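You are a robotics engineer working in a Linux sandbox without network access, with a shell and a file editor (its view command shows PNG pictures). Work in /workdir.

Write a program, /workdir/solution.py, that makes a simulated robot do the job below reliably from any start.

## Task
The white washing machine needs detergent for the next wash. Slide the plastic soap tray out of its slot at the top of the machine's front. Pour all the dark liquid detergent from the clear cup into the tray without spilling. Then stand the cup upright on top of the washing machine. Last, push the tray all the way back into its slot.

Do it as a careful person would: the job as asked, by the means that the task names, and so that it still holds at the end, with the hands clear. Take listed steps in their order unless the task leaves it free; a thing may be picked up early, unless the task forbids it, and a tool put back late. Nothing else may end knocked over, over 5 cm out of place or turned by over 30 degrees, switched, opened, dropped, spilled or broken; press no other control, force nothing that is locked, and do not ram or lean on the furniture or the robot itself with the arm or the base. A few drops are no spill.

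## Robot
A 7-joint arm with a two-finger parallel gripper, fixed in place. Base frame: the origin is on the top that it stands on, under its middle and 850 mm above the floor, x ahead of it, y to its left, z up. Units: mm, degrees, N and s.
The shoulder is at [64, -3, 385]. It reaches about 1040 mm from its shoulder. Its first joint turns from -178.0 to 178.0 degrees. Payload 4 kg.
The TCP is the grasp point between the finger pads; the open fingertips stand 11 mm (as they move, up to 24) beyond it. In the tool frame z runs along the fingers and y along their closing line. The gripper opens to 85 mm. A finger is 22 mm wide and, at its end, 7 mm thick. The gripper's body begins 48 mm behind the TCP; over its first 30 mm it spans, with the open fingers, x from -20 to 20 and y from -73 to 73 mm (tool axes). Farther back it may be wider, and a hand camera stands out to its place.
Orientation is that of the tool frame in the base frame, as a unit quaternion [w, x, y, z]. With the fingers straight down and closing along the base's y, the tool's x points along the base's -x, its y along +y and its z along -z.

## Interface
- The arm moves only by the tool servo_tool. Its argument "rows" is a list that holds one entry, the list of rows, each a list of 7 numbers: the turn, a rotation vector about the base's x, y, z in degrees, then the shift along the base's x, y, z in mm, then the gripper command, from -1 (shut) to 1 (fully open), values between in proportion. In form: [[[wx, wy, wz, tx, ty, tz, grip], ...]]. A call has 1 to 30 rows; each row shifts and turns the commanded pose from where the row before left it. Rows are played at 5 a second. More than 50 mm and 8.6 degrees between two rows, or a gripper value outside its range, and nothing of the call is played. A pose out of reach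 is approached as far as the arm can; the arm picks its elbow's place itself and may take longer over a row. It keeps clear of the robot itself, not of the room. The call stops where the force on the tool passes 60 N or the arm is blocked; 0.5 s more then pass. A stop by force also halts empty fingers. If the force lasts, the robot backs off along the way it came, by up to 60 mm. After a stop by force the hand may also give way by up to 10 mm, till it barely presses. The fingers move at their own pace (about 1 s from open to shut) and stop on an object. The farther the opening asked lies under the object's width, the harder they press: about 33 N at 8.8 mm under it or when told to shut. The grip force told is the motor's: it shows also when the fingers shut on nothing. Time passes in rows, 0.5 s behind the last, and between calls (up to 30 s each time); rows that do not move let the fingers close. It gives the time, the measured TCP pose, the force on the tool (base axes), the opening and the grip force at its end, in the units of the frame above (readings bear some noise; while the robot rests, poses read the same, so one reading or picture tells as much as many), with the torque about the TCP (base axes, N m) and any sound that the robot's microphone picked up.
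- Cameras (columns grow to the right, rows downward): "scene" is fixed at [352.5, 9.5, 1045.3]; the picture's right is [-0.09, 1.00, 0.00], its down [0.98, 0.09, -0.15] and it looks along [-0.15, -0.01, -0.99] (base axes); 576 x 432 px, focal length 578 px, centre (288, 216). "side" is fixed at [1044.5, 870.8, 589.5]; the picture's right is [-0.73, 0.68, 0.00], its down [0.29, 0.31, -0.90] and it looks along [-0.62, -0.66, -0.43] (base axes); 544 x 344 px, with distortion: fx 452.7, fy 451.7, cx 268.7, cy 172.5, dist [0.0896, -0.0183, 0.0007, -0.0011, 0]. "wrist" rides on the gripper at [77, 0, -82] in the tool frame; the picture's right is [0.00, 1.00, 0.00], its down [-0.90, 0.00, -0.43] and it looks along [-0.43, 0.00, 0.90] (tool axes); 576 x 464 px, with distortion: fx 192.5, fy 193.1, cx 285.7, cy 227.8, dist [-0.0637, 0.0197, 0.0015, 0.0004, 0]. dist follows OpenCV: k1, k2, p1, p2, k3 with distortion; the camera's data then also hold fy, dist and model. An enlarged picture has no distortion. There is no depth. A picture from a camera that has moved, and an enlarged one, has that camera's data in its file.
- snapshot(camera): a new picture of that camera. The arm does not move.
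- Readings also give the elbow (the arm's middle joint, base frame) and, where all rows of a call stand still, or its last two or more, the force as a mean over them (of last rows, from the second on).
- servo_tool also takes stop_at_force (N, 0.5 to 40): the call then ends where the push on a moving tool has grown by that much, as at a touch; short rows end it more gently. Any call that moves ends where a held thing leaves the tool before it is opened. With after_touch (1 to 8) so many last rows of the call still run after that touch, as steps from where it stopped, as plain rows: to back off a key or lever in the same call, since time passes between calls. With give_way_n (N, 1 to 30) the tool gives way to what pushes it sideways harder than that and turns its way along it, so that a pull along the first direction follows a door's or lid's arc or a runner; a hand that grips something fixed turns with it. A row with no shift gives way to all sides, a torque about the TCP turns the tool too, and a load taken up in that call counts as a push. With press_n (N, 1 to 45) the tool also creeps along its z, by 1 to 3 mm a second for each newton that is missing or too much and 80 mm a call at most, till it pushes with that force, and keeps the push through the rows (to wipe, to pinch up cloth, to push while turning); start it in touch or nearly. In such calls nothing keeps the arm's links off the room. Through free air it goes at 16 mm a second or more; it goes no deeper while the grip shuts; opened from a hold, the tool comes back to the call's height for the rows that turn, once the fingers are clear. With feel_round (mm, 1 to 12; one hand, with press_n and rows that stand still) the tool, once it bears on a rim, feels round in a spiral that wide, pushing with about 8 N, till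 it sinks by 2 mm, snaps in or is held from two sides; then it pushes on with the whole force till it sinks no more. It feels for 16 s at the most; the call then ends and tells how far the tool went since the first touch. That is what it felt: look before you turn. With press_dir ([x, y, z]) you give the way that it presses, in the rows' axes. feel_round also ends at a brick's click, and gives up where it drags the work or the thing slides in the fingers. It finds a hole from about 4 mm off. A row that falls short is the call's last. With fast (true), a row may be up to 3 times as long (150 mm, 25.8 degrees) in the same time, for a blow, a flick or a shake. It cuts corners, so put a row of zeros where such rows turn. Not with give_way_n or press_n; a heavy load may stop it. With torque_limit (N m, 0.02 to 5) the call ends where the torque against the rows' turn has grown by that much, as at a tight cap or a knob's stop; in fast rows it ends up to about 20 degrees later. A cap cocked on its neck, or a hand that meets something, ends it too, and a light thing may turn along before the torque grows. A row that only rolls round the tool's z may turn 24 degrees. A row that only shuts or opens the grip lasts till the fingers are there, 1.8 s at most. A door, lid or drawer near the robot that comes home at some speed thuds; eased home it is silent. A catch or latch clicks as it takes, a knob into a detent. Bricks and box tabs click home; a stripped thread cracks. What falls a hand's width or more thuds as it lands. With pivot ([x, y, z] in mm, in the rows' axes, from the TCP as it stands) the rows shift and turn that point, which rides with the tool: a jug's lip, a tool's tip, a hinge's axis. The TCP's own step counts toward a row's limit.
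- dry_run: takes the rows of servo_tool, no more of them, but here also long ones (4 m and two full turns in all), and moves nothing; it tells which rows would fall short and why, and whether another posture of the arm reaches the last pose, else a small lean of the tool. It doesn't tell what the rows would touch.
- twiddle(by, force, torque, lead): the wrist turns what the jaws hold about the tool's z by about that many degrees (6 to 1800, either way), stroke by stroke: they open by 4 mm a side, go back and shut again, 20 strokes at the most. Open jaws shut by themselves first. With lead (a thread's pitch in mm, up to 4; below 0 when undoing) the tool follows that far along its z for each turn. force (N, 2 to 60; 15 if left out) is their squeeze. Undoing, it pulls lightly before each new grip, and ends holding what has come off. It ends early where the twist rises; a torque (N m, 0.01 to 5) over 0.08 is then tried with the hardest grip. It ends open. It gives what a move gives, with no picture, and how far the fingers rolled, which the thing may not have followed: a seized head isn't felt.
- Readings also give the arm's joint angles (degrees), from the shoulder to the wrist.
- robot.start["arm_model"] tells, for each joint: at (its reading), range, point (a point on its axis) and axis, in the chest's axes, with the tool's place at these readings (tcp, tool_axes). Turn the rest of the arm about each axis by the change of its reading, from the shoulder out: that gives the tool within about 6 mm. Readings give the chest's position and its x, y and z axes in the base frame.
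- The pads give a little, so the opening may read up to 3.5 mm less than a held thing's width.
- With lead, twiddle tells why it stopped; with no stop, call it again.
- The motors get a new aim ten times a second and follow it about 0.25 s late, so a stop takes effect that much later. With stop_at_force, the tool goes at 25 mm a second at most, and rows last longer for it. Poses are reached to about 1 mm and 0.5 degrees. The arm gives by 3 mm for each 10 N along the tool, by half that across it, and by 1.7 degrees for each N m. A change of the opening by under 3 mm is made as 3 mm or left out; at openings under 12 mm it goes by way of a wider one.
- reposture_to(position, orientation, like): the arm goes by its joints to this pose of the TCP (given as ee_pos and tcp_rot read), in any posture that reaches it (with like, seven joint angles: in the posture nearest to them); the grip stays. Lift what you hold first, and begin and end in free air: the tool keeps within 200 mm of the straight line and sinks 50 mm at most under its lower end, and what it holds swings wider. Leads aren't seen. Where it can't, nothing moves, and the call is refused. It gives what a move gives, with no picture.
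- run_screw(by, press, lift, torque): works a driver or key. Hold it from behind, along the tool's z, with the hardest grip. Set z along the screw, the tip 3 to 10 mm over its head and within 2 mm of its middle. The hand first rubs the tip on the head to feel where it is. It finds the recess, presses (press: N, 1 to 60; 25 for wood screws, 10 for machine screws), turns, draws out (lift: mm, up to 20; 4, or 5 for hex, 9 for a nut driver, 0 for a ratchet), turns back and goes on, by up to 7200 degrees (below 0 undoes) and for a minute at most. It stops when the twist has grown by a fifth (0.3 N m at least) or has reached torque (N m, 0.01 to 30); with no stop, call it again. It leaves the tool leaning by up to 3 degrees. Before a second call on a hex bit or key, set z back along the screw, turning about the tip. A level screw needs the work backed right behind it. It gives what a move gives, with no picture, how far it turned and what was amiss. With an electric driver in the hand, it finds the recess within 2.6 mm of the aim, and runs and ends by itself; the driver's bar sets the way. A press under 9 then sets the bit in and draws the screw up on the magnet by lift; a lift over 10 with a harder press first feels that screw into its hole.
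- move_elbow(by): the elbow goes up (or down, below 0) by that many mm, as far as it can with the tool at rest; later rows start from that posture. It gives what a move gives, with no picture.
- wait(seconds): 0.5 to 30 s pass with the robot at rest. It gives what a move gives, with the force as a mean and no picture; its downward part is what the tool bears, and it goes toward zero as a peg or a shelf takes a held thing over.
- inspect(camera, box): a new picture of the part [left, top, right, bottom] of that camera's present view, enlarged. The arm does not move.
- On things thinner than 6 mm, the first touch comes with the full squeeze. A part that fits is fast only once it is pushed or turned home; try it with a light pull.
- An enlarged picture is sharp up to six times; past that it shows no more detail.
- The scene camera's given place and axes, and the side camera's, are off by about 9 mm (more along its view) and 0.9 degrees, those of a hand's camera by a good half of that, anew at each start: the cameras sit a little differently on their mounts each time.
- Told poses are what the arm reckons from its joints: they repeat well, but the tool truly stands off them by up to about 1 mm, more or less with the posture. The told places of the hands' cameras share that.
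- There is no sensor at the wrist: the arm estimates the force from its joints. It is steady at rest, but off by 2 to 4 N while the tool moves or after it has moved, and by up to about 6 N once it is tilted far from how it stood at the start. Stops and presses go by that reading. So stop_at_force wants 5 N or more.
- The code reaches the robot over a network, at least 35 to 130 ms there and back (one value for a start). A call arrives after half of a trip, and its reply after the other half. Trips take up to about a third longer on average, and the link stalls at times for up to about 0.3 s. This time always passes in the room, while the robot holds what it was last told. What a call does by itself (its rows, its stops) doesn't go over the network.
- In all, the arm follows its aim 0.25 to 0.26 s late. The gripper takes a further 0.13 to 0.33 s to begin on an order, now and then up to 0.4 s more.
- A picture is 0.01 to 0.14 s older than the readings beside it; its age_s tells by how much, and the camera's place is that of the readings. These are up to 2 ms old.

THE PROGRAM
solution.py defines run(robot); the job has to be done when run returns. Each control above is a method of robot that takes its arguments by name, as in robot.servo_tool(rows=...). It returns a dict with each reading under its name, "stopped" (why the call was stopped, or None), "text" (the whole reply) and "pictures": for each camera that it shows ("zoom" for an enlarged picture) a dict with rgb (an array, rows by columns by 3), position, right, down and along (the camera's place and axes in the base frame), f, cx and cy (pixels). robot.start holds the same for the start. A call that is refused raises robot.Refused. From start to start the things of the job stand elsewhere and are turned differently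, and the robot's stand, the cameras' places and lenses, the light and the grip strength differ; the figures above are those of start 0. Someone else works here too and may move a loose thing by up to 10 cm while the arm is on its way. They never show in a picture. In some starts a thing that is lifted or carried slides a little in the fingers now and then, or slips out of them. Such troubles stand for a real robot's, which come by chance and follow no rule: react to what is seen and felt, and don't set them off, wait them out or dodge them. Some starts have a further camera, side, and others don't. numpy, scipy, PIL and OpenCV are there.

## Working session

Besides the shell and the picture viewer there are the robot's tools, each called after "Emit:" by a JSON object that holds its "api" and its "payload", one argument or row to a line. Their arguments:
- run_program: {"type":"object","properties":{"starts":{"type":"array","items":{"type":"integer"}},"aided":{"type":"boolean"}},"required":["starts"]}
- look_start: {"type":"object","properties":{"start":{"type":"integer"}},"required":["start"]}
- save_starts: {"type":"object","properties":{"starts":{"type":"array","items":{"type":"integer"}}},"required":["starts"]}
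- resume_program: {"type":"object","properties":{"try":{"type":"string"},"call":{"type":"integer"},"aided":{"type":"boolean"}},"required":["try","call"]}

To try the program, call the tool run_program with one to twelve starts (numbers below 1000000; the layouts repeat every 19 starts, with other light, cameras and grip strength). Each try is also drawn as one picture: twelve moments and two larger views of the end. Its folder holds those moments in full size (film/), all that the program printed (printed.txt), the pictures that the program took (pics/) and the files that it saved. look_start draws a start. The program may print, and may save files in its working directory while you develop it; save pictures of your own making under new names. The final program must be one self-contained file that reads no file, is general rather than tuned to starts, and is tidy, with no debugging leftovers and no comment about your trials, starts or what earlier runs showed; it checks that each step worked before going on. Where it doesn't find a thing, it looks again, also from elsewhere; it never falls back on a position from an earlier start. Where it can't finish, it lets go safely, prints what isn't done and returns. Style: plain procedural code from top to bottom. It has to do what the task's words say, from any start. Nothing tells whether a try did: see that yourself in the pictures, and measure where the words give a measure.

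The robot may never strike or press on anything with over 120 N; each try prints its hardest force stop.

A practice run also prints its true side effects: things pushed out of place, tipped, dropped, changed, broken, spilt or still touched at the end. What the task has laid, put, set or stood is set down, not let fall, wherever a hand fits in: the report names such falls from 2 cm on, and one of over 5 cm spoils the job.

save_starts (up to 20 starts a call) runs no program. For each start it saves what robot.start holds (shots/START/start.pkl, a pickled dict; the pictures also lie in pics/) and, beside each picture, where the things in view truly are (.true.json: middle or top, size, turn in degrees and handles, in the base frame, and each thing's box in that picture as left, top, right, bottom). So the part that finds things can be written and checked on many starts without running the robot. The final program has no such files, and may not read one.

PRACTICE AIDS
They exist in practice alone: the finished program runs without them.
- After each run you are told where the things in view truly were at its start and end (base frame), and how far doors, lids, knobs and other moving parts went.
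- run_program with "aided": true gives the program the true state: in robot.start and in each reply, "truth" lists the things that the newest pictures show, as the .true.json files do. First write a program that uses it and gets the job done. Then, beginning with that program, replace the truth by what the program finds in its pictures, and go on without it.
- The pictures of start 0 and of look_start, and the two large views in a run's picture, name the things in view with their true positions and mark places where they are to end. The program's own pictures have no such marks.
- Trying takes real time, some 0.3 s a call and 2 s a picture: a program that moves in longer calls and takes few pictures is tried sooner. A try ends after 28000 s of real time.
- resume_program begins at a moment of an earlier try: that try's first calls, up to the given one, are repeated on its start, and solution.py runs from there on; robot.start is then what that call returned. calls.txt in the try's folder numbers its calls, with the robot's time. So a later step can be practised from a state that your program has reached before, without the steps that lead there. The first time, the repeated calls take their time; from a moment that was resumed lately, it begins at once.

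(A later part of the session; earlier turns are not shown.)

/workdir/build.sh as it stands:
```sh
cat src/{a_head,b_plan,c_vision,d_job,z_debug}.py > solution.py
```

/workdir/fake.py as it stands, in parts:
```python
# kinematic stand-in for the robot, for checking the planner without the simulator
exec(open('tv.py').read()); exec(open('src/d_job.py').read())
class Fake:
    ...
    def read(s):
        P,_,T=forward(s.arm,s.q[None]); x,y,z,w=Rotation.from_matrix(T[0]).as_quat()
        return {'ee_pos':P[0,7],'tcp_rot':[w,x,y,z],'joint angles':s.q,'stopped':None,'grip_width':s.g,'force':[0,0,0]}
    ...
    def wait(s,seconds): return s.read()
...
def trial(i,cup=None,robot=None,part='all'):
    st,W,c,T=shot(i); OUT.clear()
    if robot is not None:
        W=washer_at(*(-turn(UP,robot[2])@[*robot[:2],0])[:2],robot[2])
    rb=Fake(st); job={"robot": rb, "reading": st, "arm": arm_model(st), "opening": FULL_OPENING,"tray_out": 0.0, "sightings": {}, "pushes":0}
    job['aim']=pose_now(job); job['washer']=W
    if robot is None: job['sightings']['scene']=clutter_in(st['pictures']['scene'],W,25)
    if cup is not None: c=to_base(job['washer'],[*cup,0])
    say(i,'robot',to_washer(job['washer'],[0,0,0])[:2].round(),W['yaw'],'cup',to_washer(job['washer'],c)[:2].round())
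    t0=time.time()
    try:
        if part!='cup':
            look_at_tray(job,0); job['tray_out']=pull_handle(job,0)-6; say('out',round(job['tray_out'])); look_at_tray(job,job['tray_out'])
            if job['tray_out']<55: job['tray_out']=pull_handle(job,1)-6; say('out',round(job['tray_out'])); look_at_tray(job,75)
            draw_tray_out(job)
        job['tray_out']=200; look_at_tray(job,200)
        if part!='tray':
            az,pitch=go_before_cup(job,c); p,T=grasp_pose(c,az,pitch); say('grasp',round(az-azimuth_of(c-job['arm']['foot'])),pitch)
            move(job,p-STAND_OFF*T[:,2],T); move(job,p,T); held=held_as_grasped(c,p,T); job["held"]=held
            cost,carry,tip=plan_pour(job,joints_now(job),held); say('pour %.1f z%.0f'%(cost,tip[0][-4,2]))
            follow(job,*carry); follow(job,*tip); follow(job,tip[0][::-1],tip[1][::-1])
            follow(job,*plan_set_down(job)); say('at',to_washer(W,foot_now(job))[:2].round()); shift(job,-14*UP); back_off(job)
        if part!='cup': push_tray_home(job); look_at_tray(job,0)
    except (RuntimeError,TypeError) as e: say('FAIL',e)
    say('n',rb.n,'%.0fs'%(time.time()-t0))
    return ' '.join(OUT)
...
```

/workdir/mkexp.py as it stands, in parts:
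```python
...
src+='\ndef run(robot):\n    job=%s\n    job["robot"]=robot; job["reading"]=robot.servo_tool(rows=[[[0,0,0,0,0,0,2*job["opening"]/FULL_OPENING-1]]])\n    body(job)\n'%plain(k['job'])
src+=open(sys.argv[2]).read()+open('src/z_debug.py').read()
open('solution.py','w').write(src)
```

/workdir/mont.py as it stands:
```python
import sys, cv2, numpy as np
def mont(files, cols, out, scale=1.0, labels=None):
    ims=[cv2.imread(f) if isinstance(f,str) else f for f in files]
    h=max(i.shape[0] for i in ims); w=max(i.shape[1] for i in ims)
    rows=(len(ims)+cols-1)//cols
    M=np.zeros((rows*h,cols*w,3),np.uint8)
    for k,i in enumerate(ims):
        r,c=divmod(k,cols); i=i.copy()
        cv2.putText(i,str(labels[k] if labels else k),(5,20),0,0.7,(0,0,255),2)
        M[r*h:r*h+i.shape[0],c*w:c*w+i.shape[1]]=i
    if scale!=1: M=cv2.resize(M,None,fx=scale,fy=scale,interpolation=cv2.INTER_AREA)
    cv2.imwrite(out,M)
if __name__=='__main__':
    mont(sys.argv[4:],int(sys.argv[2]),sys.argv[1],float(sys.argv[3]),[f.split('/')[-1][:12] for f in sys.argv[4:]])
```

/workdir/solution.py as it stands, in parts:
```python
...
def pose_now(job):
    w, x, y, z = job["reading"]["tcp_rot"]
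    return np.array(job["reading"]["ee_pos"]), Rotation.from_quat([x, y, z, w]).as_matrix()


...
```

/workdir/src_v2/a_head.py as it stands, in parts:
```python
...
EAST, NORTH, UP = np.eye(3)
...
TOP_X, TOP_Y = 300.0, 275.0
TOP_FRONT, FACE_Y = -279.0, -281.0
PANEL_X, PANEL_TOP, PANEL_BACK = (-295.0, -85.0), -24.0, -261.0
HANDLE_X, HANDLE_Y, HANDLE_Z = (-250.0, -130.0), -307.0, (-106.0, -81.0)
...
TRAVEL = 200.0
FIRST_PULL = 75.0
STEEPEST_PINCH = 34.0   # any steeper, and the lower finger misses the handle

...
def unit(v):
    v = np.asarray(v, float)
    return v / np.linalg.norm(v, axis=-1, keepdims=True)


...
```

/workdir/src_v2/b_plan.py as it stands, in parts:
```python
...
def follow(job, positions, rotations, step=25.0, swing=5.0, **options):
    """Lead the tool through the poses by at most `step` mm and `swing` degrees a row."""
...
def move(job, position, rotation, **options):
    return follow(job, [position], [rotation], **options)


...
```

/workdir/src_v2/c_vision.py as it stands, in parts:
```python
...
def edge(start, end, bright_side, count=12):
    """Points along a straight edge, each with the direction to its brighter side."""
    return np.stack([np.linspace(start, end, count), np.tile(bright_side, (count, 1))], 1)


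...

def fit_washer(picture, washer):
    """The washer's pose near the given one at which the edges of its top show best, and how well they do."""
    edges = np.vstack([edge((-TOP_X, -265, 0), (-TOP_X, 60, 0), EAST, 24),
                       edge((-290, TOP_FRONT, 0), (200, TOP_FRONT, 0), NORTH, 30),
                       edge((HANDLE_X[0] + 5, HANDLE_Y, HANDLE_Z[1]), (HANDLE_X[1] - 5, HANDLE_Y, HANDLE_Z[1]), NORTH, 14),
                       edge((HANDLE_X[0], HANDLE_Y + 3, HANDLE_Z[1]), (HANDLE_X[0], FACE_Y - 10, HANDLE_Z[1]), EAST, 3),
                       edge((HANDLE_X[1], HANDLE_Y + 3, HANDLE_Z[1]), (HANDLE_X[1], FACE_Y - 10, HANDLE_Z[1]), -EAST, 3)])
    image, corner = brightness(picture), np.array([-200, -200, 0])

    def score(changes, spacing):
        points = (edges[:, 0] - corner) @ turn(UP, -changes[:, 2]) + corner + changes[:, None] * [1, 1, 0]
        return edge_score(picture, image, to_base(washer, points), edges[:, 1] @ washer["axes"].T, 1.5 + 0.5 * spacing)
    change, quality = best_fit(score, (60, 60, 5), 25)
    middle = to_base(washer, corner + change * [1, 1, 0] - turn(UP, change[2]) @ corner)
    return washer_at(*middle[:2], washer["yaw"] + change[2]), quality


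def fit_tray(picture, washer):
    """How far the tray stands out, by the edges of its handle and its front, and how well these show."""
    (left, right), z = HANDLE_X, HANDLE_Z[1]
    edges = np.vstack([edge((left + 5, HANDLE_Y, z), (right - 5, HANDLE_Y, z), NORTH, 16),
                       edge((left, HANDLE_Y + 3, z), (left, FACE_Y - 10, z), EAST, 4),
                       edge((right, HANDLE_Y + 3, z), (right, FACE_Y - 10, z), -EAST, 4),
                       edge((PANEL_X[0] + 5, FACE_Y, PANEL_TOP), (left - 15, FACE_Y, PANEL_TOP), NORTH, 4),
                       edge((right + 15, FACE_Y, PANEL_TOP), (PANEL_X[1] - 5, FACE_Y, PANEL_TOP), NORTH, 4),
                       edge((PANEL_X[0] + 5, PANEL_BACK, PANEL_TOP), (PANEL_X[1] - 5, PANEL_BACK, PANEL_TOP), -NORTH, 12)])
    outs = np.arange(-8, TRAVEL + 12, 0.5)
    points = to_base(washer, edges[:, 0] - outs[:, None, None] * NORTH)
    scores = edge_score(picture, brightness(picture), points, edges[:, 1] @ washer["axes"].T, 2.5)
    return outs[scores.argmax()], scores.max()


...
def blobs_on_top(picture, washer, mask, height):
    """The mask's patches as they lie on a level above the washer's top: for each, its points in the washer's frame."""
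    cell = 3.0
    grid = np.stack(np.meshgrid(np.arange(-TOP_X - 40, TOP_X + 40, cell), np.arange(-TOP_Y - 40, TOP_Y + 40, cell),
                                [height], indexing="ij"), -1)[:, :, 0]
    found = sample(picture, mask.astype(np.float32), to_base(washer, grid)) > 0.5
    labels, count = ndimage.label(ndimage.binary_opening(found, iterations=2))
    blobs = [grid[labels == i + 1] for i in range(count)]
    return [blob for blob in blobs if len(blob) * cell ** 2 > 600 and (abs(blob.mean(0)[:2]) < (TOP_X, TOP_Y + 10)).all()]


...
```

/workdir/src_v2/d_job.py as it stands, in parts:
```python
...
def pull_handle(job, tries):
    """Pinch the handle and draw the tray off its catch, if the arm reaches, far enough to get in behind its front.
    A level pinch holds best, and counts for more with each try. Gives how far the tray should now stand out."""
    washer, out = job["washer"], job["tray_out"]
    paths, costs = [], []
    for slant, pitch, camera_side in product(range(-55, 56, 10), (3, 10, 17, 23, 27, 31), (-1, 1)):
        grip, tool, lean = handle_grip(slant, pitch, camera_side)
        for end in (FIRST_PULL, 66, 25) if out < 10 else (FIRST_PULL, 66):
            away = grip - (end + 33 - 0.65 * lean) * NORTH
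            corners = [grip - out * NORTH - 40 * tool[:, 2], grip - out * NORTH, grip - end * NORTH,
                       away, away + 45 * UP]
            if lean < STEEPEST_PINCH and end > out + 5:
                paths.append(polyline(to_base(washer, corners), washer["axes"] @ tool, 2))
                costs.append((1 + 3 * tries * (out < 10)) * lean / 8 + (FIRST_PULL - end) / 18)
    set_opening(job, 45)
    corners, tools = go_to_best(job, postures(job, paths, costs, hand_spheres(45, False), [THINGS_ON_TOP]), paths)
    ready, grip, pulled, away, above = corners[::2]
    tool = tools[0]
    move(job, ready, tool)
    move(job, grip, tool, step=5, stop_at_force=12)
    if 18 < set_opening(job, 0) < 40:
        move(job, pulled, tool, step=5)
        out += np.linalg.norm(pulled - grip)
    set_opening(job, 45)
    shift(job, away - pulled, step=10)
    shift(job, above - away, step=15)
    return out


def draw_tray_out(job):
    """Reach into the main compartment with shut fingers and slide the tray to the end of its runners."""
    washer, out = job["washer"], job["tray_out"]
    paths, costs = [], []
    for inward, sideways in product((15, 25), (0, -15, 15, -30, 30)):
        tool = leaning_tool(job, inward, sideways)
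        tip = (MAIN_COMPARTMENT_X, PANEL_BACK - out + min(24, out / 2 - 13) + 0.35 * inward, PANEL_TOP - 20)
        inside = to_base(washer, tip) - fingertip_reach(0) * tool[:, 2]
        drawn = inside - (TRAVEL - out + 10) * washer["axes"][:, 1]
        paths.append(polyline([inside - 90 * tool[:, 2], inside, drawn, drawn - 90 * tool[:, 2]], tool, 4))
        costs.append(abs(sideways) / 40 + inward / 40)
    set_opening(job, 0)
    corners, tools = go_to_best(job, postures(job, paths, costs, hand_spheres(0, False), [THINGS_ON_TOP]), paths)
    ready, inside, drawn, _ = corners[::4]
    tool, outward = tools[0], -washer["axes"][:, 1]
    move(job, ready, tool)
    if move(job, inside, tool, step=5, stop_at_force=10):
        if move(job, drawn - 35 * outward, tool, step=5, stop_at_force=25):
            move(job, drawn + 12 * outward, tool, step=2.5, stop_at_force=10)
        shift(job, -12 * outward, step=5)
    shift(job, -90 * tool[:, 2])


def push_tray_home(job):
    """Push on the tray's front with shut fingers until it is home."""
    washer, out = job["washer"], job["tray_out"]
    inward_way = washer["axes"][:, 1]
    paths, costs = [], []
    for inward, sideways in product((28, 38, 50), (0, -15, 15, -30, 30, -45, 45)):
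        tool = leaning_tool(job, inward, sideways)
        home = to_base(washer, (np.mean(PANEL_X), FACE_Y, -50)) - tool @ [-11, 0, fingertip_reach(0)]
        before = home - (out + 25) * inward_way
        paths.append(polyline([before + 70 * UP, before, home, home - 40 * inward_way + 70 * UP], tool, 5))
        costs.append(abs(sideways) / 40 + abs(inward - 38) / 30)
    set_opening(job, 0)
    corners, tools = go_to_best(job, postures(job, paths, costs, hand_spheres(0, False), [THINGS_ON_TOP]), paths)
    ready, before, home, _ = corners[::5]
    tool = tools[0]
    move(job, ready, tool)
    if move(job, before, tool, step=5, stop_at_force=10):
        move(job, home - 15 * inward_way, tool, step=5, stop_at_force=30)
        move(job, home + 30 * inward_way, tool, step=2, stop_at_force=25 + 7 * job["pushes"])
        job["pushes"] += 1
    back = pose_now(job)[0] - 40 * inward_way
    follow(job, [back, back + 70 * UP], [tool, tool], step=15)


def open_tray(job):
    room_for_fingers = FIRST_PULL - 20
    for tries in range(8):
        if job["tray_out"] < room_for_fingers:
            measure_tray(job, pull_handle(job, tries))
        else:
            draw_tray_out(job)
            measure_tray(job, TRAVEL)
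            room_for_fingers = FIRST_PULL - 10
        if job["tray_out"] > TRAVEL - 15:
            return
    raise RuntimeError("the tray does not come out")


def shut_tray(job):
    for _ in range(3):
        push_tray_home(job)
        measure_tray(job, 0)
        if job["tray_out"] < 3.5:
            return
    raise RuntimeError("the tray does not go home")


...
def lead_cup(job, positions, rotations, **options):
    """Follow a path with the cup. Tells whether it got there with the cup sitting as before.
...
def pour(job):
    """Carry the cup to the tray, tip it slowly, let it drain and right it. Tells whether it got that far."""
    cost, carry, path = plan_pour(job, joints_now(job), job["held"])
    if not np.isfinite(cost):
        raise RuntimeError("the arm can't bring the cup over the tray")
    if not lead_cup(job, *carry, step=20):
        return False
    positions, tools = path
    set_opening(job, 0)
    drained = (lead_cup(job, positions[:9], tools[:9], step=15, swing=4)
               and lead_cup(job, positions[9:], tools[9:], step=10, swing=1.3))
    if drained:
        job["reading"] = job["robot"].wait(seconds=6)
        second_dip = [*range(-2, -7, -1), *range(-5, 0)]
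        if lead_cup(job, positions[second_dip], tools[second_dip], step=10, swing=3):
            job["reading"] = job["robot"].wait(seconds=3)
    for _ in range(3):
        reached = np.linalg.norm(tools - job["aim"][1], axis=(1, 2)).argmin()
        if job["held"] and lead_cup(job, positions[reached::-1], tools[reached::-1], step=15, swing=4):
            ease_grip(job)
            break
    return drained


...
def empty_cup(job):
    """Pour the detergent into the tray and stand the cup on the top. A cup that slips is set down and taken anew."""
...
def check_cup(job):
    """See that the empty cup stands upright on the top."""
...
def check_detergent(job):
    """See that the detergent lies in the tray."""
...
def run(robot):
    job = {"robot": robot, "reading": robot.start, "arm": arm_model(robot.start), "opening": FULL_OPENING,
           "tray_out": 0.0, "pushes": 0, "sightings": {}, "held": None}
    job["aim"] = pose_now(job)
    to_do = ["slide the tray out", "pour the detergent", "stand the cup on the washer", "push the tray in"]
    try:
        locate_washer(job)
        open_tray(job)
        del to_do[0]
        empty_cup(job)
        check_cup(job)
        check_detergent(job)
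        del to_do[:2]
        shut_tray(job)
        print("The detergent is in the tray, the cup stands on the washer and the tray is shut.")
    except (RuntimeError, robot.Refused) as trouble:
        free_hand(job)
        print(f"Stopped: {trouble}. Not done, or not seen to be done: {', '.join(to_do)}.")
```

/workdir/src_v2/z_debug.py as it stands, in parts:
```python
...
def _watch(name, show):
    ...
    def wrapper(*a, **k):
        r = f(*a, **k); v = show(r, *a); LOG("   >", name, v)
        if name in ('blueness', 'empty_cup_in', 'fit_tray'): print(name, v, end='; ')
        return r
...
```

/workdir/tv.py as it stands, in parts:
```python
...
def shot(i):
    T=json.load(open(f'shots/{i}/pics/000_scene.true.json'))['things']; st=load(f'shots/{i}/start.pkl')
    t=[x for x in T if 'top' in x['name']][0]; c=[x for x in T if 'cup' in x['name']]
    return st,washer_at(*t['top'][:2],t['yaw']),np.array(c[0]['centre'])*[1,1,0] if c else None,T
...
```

Emit:
{"api": "resume_program", "payload": {
  "try": "runs/030_start49",
  "call": 5
}}

```text
start 49: the program ran to its end; ended at 290 s after 175 calls; force stops 0; side effects: washer drawer is still touched; picture: runs/033_start49/film.png
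truly, at the start (base frame, mm): apron washer soap drawer middle [193.0, 324.0, -80.0], slid to 0.0 (shut 0.0, open 200.0); blending cup middle [301.0, 165.0, 48.0], turned 97.0 degrees; apron washer top top [202.0, 53.0, 0.0], turned -135.0 degrees; sponge middle [173.0, -39.0, 16.0]
truly, at the end (base frame, mm): apron washer soap drawer middle [181.0, 336.0, -80.0], slid to 16.8 (shut 0.0, open 200.0); blending cup middle [301.0, 165.0, 48.0], turned 97.0 degrees; apron washer top top [202.0, 53.0, 0.0], turned -135.0 degrees; apron dryer start button middle [247.0, 524.0, -89.0], slid to -0.0 (shut 0.0, open 2.0); apron washer program dial middle [0.0, 261.0, -73.0], turned to -0.0 degrees (shut 0.0, open 315.0); apron dryer power button middle [321.0, 598.0, -89.0], slid to -0.0 (shut 0.0, open 2.0); apron washer power button middle [-103.0, 146.0, -89.0], slid to -0.0 (shut 0.0, open 2.0); apron washer door middle [1.0, 251.0, -408.0], turned to 0.0 degrees (shut 0.0, open 130.0); apron dryer program dial middle [425.0, 714.0, -73.0], turned to -0.0 degrees (shut 0.0, open 315.0); apron washer start button middle [-178.0, 72.0, -89.0], slid to -0.0 (shut 0.0, open 2.0)
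truly, parts that move: apron washer soap drawer slides from 0 (shut) to 200 (open) mm: 0 at the start, 0 to 20.5 on the way, 16.8 at the end; apron dryer start button slides from 0 (shut) to 2 (open) mm: -0 at the start, -0 to -0 on the way, -0 at the end; apron washer program dial turns from 0 (shut) to 315 (open) degrees: -0 at the start, -0 to -0 on the way, -0 at the end; apron dryer power button slides from 0 (shut) to 2 (open) mm: -0 at the start, -0 to -0 on the way, -0 at the end; apron washer power button slides from 0 (shut) to 2 (open) mm: -0 at the start, -0 to -0 on the way, -0 at the end; apron washer door turns from 0 (shut) to 130 (open) degrees: 0 at the start, 0 to 0 on the way, 0 at the end; apron washer start button slides from 0 (shut) to 2 (open) mm: -0 at the start, -0 to -0 on the way, -0 at the end; apron dryer program dial turns from 0 (shut) to 315 (open) degrees: -0 at the start, -0 to -0 on the way, -0 at the end
lean 32.0 down 7 29.7 22.1 [(4, 16, 29), (7, 17, 29), (10, 18, 29), (12, 17, 29), (15, 17, 29), (10, 19, 28), (5, 17, 28), (5, 18, 28), (5, 18, 28), (5, 17, 28), (4, 17, 28)]
fit_tray (15.0, 0.51); fit_tray (-1.0, 0.65); lean 32.0 down 11 29.7 21.4 [(5, 23, 29), (9, 25, 29), (12, 25, 29), (16, 28, 29), (17, 28, 29), (5, 24, 28), (4, 24, 28), (5, 23, 28), (5, 24, 28), (5, 25, 28), (5, 24, 28)]
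fit_tray (16.0, 0.38); fit_tray (20.5, 0.85); fit_tray (-0.5, 0.66); lean 28.0 down 0 29.1 21.6 [(1, 0, 29), (5, 0, 29), (8, 0, 29), (10, -1, 29), (13, 0, 29), (0, 0, 28), (3, 0, 28), (3, 0, 28), (2, -1, 28), (2, -2, 28), (3, -2, 28)]
fit_tray (21.5, 0.64); fit_tray (-1.0, 0.65); lean 28.0 down 6 29.7 21.2 [(3, 11, 30), (6, 12, 30), (10, 13, 29), (13, 14, 29), (16, 14, 29), (2, 10, 29), (5, 10, 29), (6, 10, 29), (6, 10, 29), (6, 10, 29), (5, 10, 29)]
fit_tray (16.5, 0.38); fit_tray (20.5, 0.85); ~~~~^^^^^^^^^^^^^^^^^^^^^^^^^^^^^^^^^^^^^^^^^^
  File "solution.py", line 1180, in call
    try: r = getattr(s.r, name)(**kw)
             ~~~~~~~~~~~~~~~~~~^^^^^^
    return self._answer()
           ~~~~~~~~~~~~^^
Refused: 46 is not a number from 0.5 to 40
```

```bash
cd /workdir && python3 - <<'E'
s=open('src/d_job.py').read()
s=s.replace('''        move(job, pulled, tool, step=5)
        out += np.linalg.norm(pulled - grip)
''','''        pressed = grip - (min(3 + 4 * tries, 15) if caught else 0) * UP
        follow(job, [pressed, pressed + min(18, 66 - out) * unit(pulled - grip), pulled], [tool] * 3, step=4)
        out += np.linalg.norm(pulled - grip)
''')
s=s.replace('''    A level pinch holds best, and counts for more with each try. Gives how far the tray should now stand out."""
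    washer, out = job["washer"], job["tray_out"]
''','''    With each try on the catch the pinch is more level and bears down more, so that it holds better.
    Gives how far the tray should now stand out."""
    washer, out, caught = job["washer"], job["tray_out"], job["tray_out"] < 10
''')
s=s.replace("for end in (FIRST_PULL, 66, 25) if out < 10 else (FIRST_PULL, 66):","for end in (FIRST_PULL, 66, 25) if caught else (FIRST_PULL, 66):")
s=s.replace("(1 + 3 * tries * (out < 10))","(1 + 3 * tries * caught)")
s=s.replace('''        pressed = grip - (min(3 + 4 * tries, 15) if caught else 0) * UP
        follow(job, [pressed, pressed + min(18, 66 - out) * unit(pulled - grip), pulled], [tool] * 3, step=4)
''','''        pressed = grip - min(3 + 4 * tries, 15) * UP
        corners = [pressed, pressed - 16 * washer["axes"][:, 1], pulled] if caught else [pulled]
        follow(job, corners, [tool] * len(corners), step=4)
''')
s=s.replace('''        job["reading"] = job["robot"].wait(seconds=6)
        second_dip = [*range(-2, -7, -1), *range(-5, 0)]
        if lead_cup(job, positions[second_dip], tools[second_dip], step=10, swing=3):
            job["reading"] = job["robot"].wait(seconds=3)
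''','''        job["reading"] = job["robot"].wait(seconds=8)
''')
s=s.replace('''def push_tray_home(job):
    """Push on the tray's front with shut fingers until it is home."""''','''def push_tray_home(job, force):
    """Push on the tray's front with shut fingers until it resists with that force."""''')
s=s.replace('''stop_at_force=25 + 7 * job["pushes"])
        job["pushes"] += 1
''','''stop_at_force=force)
''')
s=s.replace('''    for _ in range(3):
        push_tray_home(job)
''','''    for force in (27, 34, 40):
        push_tray_home(job, force)
''')
s=s.replace('''"tray_out": 0.0, "pushes": 0, "sightings"''','''"tray_out": 0.0, "sightings"''')
open('src/d_job.py','w').write(s)
s=open('fake.py').read().replace("push_tray_home(job)","push_tray_home(job,27)"); open('fake.py','w').write(s)
E
sh build.sh; OMP_NUM_THREADS=1 python3 fake.py 11 5 | cut -c1-200
for f in runs/028_start0 runs/028_start3 runs/029_start11 runs/029_start30 runs/030_*; do echo $f $(grep -c go_before_cup\ \\[ $f/log.txt) $(grep "pour/\|stand_cup/\|/pour\|/stand_cup\|put_down\|ease_grip" $f/log.txt | grep -o " w[0-9.]*/[0-9.]*" | tr -d '\n' | cut -c1-230); done; grep -h "push_tray_home servo" runs/030_start10[25]/log.txt | sed -E 's/ q\[[^]]*\]//' | cut -c1-160
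```

```text
11 robot [ 180. -105.] -135.0 cup [-149.   -9.] pull_h 9.4(7.0); out 19 pull_h 9.8(4.7); out 60 draw_t 2.7(0.6); go_bef 2.5(1.3); grasp -75 27 pour 3.0 z20 at [-150.    0.] push_t 3.8(0.7); n 30 7s
5 robot [-720.  -55.] 0.0 cup [-197. -223.] pull_h 5.4(2.9); out 69 draw_t 2.3(0.6); go_bef 2.1(1.2); grasp 45 7 pour 0.0 z19 at [-30.   0.] push_t 4.8(1.1); n 27 4s
runs/028_start0 1 w74.3/15.4 w74.8/11.8 w75.2/8.2 w75.2/7.8 w75.2/8.0 w73.1/30.0 w72.5/28.4 w72.5/28.9 w72.9/28.6 w72.9/28.0 w71.5/31.2 w71.5/31.4 w70.4/28.5 w70.8/28.9 w71.5/14.8 w72.0/11.3 w72.5/7.8 w72.5/7.8 w72.5/8.0 w72.5/7.9 w72.5/7.5 w85.1/
runs/028_start3 1 w74.8/18.1 w75.2/12.4 w75.5/10.4 w75.5/10.9 w73.5/31.2 w73.5/31.2 w73.5/30.9 w73.5/30.7 w73.5/30.5 w73.2/29.8 w73.2/29.8 w73.2/29.2 w73.2/29.4 w74.0/17.3 w74.8/12.3 w75.2/8.4 w75.2/8.5 w75.2/9.0 w75.2/8.4 w74.8/8.3 w85.2/0.1
runs/029_start11 1 w75.6/13.9 w76.0/9.1 w76.4/7.9 w76.4/7.8 w76.4/8.1 w74.8/21.1 w74.8/20.7 w74.8/21.4 w74.4/24.1 w74.4/24.6 w74.4/24.1 w74.4/24.1 w74.4/24.3 w74.4/24.6 w74.4/24.4 w75.6/13.6 w76.4/7.0 w76.4/6.5 w76.4/6.4 w76.4/6.9 w76.4/5.6 w76.4/5
runs/029_start30 1 w74.8/20.5 w75.6/11.7 w76.0/8.7 w76.0/9.0 w76.0/8.8 w73.6/32.8 w73.6/32.8 w73.6/32.1 w73.6/31.7 w73.6/32.5 w73.6/32.2 w73.6/31.8 w73.6/31.9 w73.6/32.3 w75.2/16.7 w76.0/10.6 w76.0/8.4 w76.0/8.8 w76.0/8.3 w76.0/8.5 w76.0/7.5 w85.3/
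runs/030_start102 1 w75.2/12.7 w75.6/9.1 w75.9/6.7 w75.9/6.3 w73.9/25.3 w73.9/24.5 w73.9/24.1 w73.9/24.9 w73.9/24.7 w73.9/24.6 w73.9/24.3 w73.9/24.9 w73.9/25.1 w75.2/12.2 w75.6/7.4 w75.6/7.6 w75.6/7.8 w75.6/7.9 w75.6/7.4 w75.6/7.0 w84.8/0.2
runs/030_start104 1 w73.6/25.1 w74.3/16.4 w74.9/10.9 w74.9/10.9 w74.9/10.8 w72.4/38.0 w72.4/37.8 w72.4/38.1 w72.4/36.6 w72.4/36.4 w72.4/36.7 w72.4/36.6 w72.4/37.0 w72.4/36.6 w73.6/21.7 w74.3/15.7 w74.9/11.2 w74.9/11.0 w74.9/10.5 w74.9/10.6 w74.3/10.
runs/030_start105 1 w76.3/14.1 w76.8/8.7 w76.8/8.7 w77.2/8.7 w77.2/9.6 w75.6/24.4 w75.6/24.6 w75.1/29.2 w75.1/28.8 w75.1/28.6 w75.1/28.7 w75.1/29.2 w75.1/29.0 w75.1/28.3 w76.3/13.5 w77.2/8.6 w77.2/6.3 w77.2/7.3 w77.2/6.9 w77.2/6.7 w76.3/4.5 w85.2/0.
runs/030_start107 1 w73.1/23.8 w73.9/16.3 w74.5/11.1 w74.5/11.2 w74.5/11.7 w71.9/40.5 w71.9/39.7 w71.9/39.6 w71.9/38.6 w71.9/39.0 w71.9/38.2 w71.9/38.5 w71.9/38.5 w71.9/39.2 w73.1/22.8 w73.9/16.5 w74.5/11.7 w74.5/11.2 w74.5/11.5 w74.5/11.3 w74.5/11.
runs/030_start108 1 w74.4/15.1 w74.8/10.3 w75.2/6.8 w75.2/7.2 w73.6/23.1 w73.6/22.7 w73.2/27.8 w73.2/27.5 w73.2/27.1 w73.2/26.9 w73.2/27.4 w73.2/26.9 w73.2/26.9 w74.4/13.5 w74.8/9.6 w75.2/7.2 w75.2/6.7 w75.2/7.1 w75.2/7.3 w74.8/7.1 w85.2/0.0
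runs/030_start109 1 w74.4/13.4 w74.8/10.5 w75.2/7.3 w75.2/7.5 w73.6/23.9 w73.6/24.7 w73.2/28.6 w73.2/28.2 w73.2/28.6 w73.2/29.1 w73.2/28.2 w72.8/27.8 w72.8/28.2 w74.0/13.4 w74.4/8.5 w74.4/7.8 w74.4/8.6 w74.4/7.8 w74.0/6.4 w74.0/6.4 w85.2/0.0
runs/030_start110 1 w76.1/12.7 w76.3/9.1 w76.8/6.5 w76.8/6.0 w76.8/6.3 w74.9/24.4 w74.9/24.9 w74.9/24.4 w74.9/23.6 w74.9/24.0 w74.9/23.5 w74.9/23.8 w74.9/24.0 w74.9/23.7 w76.3/11.3 w76.8/7.0 w77.3/5.5 w77.3/6.2 w76.1/3.8 w76.1/2.7 w74.9/11.7 w75.1/6
runs/030_start49 1 w75.9/11.2 w76.4/8.8 w76.7/5.6 w76.7/4.9 w74.8/20.0 w74.8/20.3 w74.8/20.9 w74.8/20.1 w74.8/20.2 w74.8/20.0 w74.8/20.1 w74.8/20.0 w74.8/20.1 w75.9/10.3 w76.4/7.2 w76.7/5.1 w76.7/5.2 w76.7/5.7 w76.4/5.5 w85.1/0.1
#94 196.7 shut_tray/push_tray_home servo p[-196.1, -528.8, 31.6] F[2, -1, -2] w0.0/21.5   
#95 200.0 shut_tray/push_tray_home servo p[-196.6, -528.1, -38.2] F[1, 1, -1] w0.0/21.8   
#96 206.6 shut_tray/push_tray_home servo p[-194.5, -378.7, -38.4] F[0, -1, -2] w0.0/21.8   
#97 209.5 shut_tray/push_tray_home servo p[-194.5, -318.7, -37.9] F[2, -2, -3] w0.0/21.9   
#98 214.3 shut_tray/push_tray_home servo p[-195.3, -303.5, -36.4] F[1, -2, -1] w0.0/22.3 stopped in row 21: the force on the tool changed by as much as was ask 
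#99 216.4 shut_tray/push_tray_home servo p[-195.2, -343.2, 33.0] F[1, 0, -2] w0.0/21.5   
#96 204.9 shut_tray/push_tray_home servo p[-202.0, -526.8, 29.4] F[-4, -1, 0] w0.0/23.2   
#97 208.2 shut_tray/push_tray_home servo p[-201.9, -526.8, -40.8] F[-2, 1, 0] w0.0/22.2   
#98 214.8 shut_tray/push_tray_home servo p[-202.9, -378.7, -40.5] F[-1, -1, -1] w0.0/23.2   
#99 217.7 shut_tray/push_tray_home servo p[-202.9, -319.5, -40.2] F[0, -1, 0] w0.0/22.5   
#100 222.5 shut_tray/push_tray_home servo p[-204.2, -303.5, -39.0] F[1, -1, -1] w0.0/22.9 stopped in row 21: the force on the tool changed by as much as was ask
#101 224.7 shut_tray/push_tray_home servo p[-204.8, -343.2, 30.7] F[-2, 0, -3] w0.0/22.6   
```

```bash
cd /workdir && python3 - <<'E'
exec(open('tv.py').read())
import re
for d in sorted(glob.glob('runs/0[1-3]*_start*')):
    if not os.path.exists(d+'/log.txt'): continue
    t=open(d+'/log.txt').read(); i=int(d.split('start')[1]); c=shot(i%19)[2]
    if c is None: continue
    f=[np.array(eval(m)) for m in re.findall(r'> cup_in \((\[[^]]*\])',t)]
    if f: print(d[5:],[int(np.linalg.norm(x-c[:2])) for x in f],end='; ')
E
```

```text
013_start0 [6, 2, 1, 0, 1]; 013_start5 [17, 2, 1, 1, 1]; 014_start1 [7, 2, 2, 1, 2]; 014_start2 [13, 1, 1, 1, 1]; 014_start3 [24, 3, 3, 2, 3]; 014_start4 [3, 3, 2, 1, 1]; 014_start6 [19, 1, 0, 0, 2]; 014_start8 [17, 18, 4, 2, 8, 0]; 028_start0 [6, 2, 1, 0, 1]; 028_start3 [24, 3, 3, 2, 3]; 029_start11 [16, 3, 2, 0, 0]; 029_start30 [2, 5, 4, 5, 2]; 029_start49 [1]; 030_start102 [22, 3, 2, 1, 2]; 030_start104 [4, 2, 2, 2, 1]; 030_start105 [16, 1, 1, 1, 1]; 030_start107 [17, 1, 1, 1, 2]; 030_start108 [24, 1, 1, 1, 0]; 030_start109 [8, 0, 0, 0, 1]; 030_start110 [34, 4, 4, 2, 2]; 030_start49 [1, 3, 2, 4, 1]; 
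```

```bash
cd /workdir && python3 - <<'E'
s=open('src/a_head.py').read()
s=s.replace("FIRST_PULL = 75.0\n","PULLS = (75.0, 66.0, 25.0)  # how far the pinched handle is drawn out, as the arm's reach allows\n")
s=s.replace("STEEPEST_PINCH = 34.0   # any","STEEPEST_PINCH = 34.0       # any")
open('src/a_head.py','w').write(s)
s=open('src/d_job.py').read()
s=s.replace("for end in (FIRST_PULL, 66, 25) if caught else (FIRST_PULL, 66):","for end in PULLS if caught else PULLS[:2]:")
s=s.replace("(FIRST_PULL - end) / 18","(PULLS[0] - end) / 18")
s=s.replace("room_for_fingers = FIRST_PULL - 20","room_for_fingers = 55").replace("room_for_fingers = FIRST_PULL - 10","room_for_fingers = 65")
s=s.replace('''def open_tray(job):
''','''def open_tray(job):
    """Pull the tray by its handle until the fingers fit in behind its front, then draw it out from there."""
''')
s=s.replace('''    """Reach into the main compartment with shut fingers and slide the tray to the end of its runners."""''','''    """Reach in behind the tray's front with shut fingers and slide the tray to the end of its runners."""''')
open('src/d_job.py','w').write(s)
E
echo 'cat src/{a_head,b_plan,c_vision,d_job}.py > solution.py' > final.sh; bash final.sh; python3 - <<'E'
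import ast,re
src=open('/workdir/solution.py').read(); t=ast.parse(src)
names=[n.name for n in t.body if isinstance(n,ast.FunctionDef)]+[x.id for n in t.body if isinstance(n,ast.Assign) for x in ast.walk(n.targets[0]) if isinstance(x,ast.Name)]
print('unused',[n for n in names if len(re.findall(r'\b'+n+r'\b',src))<2])
import builtins
for f in [n for n in t.body if isinstance(n,ast.FunctionDef)]:
    st={x.id for x in ast.walk(f) if isinstance(x,ast.Name) and isinstance(x.ctx,ast.Store)}|{a.arg for x in ast.walk(f) if isinstance(x,ast.arguments) for a in x.args+([x.kwarg] if x.kwarg else [])}|{x.name for x in ast.walk(f) if isinstance(x,(ast.FunctionDef,ast.ExceptHandler))}
    ld={x.id for x in ast.walk(f) if isinstance(x,ast.Name) and isinstance(x.ctx,ast.Load)}
    u=st-ld-{'_',f.name,None}; m=ld-st-set(names)-set(dir(builtins))-{'np','ndimage','Rotation','product'}
    if u or m: print(f.name,'unused',u,'undefined',m)
print(len(src.splitlines()),[i+1 for i,l in enumerate(src.splitlines()) if len(l)>120])
E
cat > e4.py <<'E'
_cup_in = cup_in; _n = [0]
def cup_in(p, w):
    c = _cup_in(p, w); _n[0] += 1
    return c + FAKE[_n[0]] if c is not None and _n[0] in FAKE else c
FAKE = {1: np.array([-70., -70, 0]), 3: np.array([30., -25, 0]), 4: np.array([30., -25, 0])}
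def body(job):
    job["aim"] = pose_now(job); job["tray_out"] = 200.0
    empty_cup(job); check_cup(job); check_detergent(job); shut_tray(job)
E
python3 mkexp.py runs/030_start105/k004_find_cup_scene.pkl e4.py; grep -n snapshot runs/030_start105/calls.txt | head -4
```

```text
unused ['run']
1136 [506, 508, 527, 551]
5:5 10.8 s snapshot
25:25 52.1 s snapshot
38:38 80.3 s snapshot
40:40 81.1 s snapshot
```

Emit:
{"api": "resume_program", "payload": {
  "try": "runs/030_start105",
  "call": 38
}}

```text
start 105: the program ran to its end; ended at 254 s after 86 calls; force stops 0; side effects: none; picture: runs/034_start105/film.png
truly, at the start (base frame, mm): apron washer soap drawer middle [444.0, 242.0, -80.0], slid to 0.0 (shut 0.0, open 200.0); blending cup middle [657.0, 598.0, 48.0], turned -59.0 degrees; apron washer top top [435.0, 513.0, 0.0], turned 45.0 degrees; apron dryer start button middle [390.0, 42.0, -89.0], slid to -0.0 (shut 0.0, open 2.0)
truly, at the end (base frame, mm): apron washer soap drawer middle [444.0, 242.0, -80.0], slid to 0.0 (shut 0.0, open 200.0); blending cup middle [412.0, 492.0, 48.0], turned -48.0 degrees; apron washer top top [435.0, 513.0, 0.0], turned 45.0 degrees; apron washer program dial middle [636.0, 305.0, -73.0], turned to -0.0 degrees (shut 0.0, open 315.0); apron dryer start button middle [390.0, 42.0, -89.0], slid to -0.0 (shut 0.0, open 2.0); apron washer power button middle [740.0, 420.0, -89.0], slid to -0.0 (shut 0.0, open 2.0)
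truly, parts that move: apron washer soap drawer slides from 0 (shut) to 200 (open) mm: 0 at the start, 0 to 200 on the way, 0 at the end; apron dryer start button slides from 0 (shut) to 2 (open) mm: -0 at the start, -0 to -0 on the way, -0 at the end; apron washer program dial turns from 0 (shut) to 315 (open) degrees: -0 at the start, -0 to -0 on the way, -0 at the end; apron dryer power button slides from 0 (shut) to 2 (open) mm: -0 at the start, -0 to -0 on the way, -0 at the end; apron washer power button slides from 0 (shut) to 2 (open) mm: -0 at the start, -0 to -0 on the way, -0 at the end; apron dryer program dial turns from 0 (shut) to 315 (open) degrees: -0 at the start, -0 to -0 on the way, -0 at the end; apron washer door turns from 0 (shut) to 130 (open) degrees: 0 at the start, 0 to 0 on the way, 0 at the end; apron washer start button slides from 0 (shut) to 2 (open) mm: -0 at the start, -0 to -0 on the way, -0 at the end
empty_cup_in (0.87, ([410.8, 494.7], 2)); fit_tray (199.0, 0.61); blueness 0.62; fit_tray (-2.0, 0.62);
```

```bash
cd /workdir && d=$(ls -d runs/034*); grep "cup_in\|go_before_cup \[\|back_off\|take_cup servo" $d/log.txt | sed -E 's/ q\[[^]]*\]//; s/ F\[[^]]*\]//' | cut -c1-110 | head -40
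```

```text
   > cup_in ([584.5, 527.0], [116.6, -97.5])
   > go_before_cup [90.0, 7.0]
#8 93.7 empty_cup/take_cup servo p[40.0, -175.3, 184.8] w85.2/0.1   
   > cup_in ([656.6, 598.1], [217.8, -97.6])
#10 95.4 back_off/set_opening servo p[40.0, -175.3, 185.0] w85.2/0.0   
#11 96.3 take_cup/back_off servo p[40.0, -175.3, 185.0] w85.2/0.0   
   > go_before_cup [75.0, 7.0]
#15 101.9 empty_cup/take_cup servo p[123.5, -153.1, 185.2] w85.2/0.1   
   > cup_in ([685.7, 573.2], [221.1, -135.7])
#17 104.2 empty_cup/take_cup servo p[126.5, -190.5, 86.6] w85.2/0.0   
#18 105.0 empty_cup/take_cup servo p[126.5, -190.3, 86.9] w85.2/0.0   
   > cup_in ([686.2, 573.2], [221.4, -136.0])
#20 108.5 empty_cup/take_cup servo p[174.1, -163.4, 79.3] w85.2/0.0   
#21 109.2 empty_cup/take_cup servo p[174.4, -163.3, 80.0] w85.2/0.1   
   > cup_in ([656.3, 598.0], [217.5, -97.4])
#23 110.9 back_off/set_opening servo p[174.3, -163.4, 79.9] w85.2/0.0   
#24 114.5 take_cup/back_off servo p[114.1, -197.6, 184.1] w85.2/0.2   
   > go_before_cup [75.0, 7.0]
#27 118.4 empty_cup/take_cup servo p[123.5, -152.3, 184.7] w85.2/0.1   
   > cup_in ([655.8, 597.9], [217.2, -97.2])
#29 120.5 empty_cup/take_cup servo p[123.0, -152.3, 85.8] w85.2/0.0   
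#30 121.2 empty_cup/take_cup servo p[122.7, -152.4, 86.1] w85.2/0.0   
   > cup_in ([655.6, 597.8], [216.9, -97.1])
#32 124.6 empty_cup/take_cup servo p[169.9, -124.8, 80.1] w85.2/0.0   
#33 125.3 empty_cup/take_cup servo p[169.7, -125.0, 80.0] w85.2/0.1   
   > cup_in ([656.0, 598.0], [217.3, -97.3])
#35 128.8 empty_cup/take_cup servo p[217.5, -98.1, 72.9] w85.2/0.1   
#36 129.6 empty_cup/take_cup servo p[217.3, -98.0, 72.6] w85.2/0.2   
   > cup_in ([657.4, 601.4], [220.7, -95.8])
#60 200.5 back_off/set_opening servo p[-32.0, -2.2, 75.0] w85.2/0.0   
#61 204.1 put_down/back_off servo p[-86.3, -46.6, 185.0] w85.2/0.1   
   > cup_in None
   > empty_cup_in (0.87, ([410.8, 494.7], 2))
```

```bash
cd /workdir && python3 - <<'E'
s=open('src/c_vision.py').read()
a=s.index("def fit_washer("); b=s.index("    image, corner = brightness")
s=s[:a]+'''def fit_washer(picture, washer):
    """The washer's pose near the given one at which the edges of its top show best, and how well they do."""
    (left, right), z = HANDLE_X, HANDLE_Z[1]
    edges = np.vstack([edge((-TOP_X, -265, 0), (-TOP_X, 60, 0), EAST, 24),
                       edge((-290, TOP_FRONT, 0), (200, TOP_FRONT, 0), NORTH, 30),
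                       edge((left + 5, HANDLE_Y, z), (right - 5, HANDLE_Y, z), NORTH, 14),
                       edge((left, HANDLE_Y + 3, z), (left, FACE_Y - 10, z), EAST, 3),
                       edge((right, HANDLE_Y + 3, z), (right, FACE_Y - 10, z), -EAST, 3)])
'''+s[b:]
s=s.replace('''    (left, right), z = HANDLE_X, HANDLE_Z[1]
    edges = np.vstack([edge((left + 5, HANDLE_Y, z), (right - 5, HANDLE_Y, z), NORTH, 16),''','''    (left, right), z = HANDLE_X, HANDLE_Z[1]
    panel_left, panel_right = PANEL_X[0] + 5, PANEL_X[1] - 5
    edges = np.vstack([edge((left + 5, HANDLE_Y, z), (right - 5, HANDLE_Y, z), NORTH, 16),''')
s=s.replace("edge((PANEL_X[0] + 5, FACE_Y","edge((panel_left, FACE_Y").replace("(PANEL_X[1] - 5, FACE_Y","(panel_right, FACE_Y")
s=s.replace("edge((PANEL_X[0] + 5, PANEL_BACK, PANEL_TOP), (PANEL_X[1] - 5, PANEL_BACK, PANEL_TOP)","edge((panel_left, PANEL_BACK, PANEL_TOP), (panel_right, PANEL_BACK, PANEL_TOP)")
s=s.replace('''    return [blob for blob in blobs if len(blob) * cell ** 2 > 600 and (abs(blob.mean(0)[:2]) < (TOP_X, TOP_Y + 10)).all()]''','''    return [blob for blob in blobs
            if len(blob) * cell ** 2 > 600 and (abs(blob.mean(0)[:2]) < (TOP_X, TOP_Y + 10)).all()]''')
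open('src/c_vision.py','w').write(s)
s=open('src/z_debug.py').read()
s=s.replace("if name in ('blueness', 'empty_cup_in', 'fit_tray'): print(name, v, end='; ')","pass")
open('src/z_debug.py','w').write(s)
E
sh build.sh; awk 'length>120' src/[a-d]_{head,plan,vision,job}.py 2>/dev/null | wc -l; rm -rf src_v2; cp -r src src_v2
```

```text
0
```

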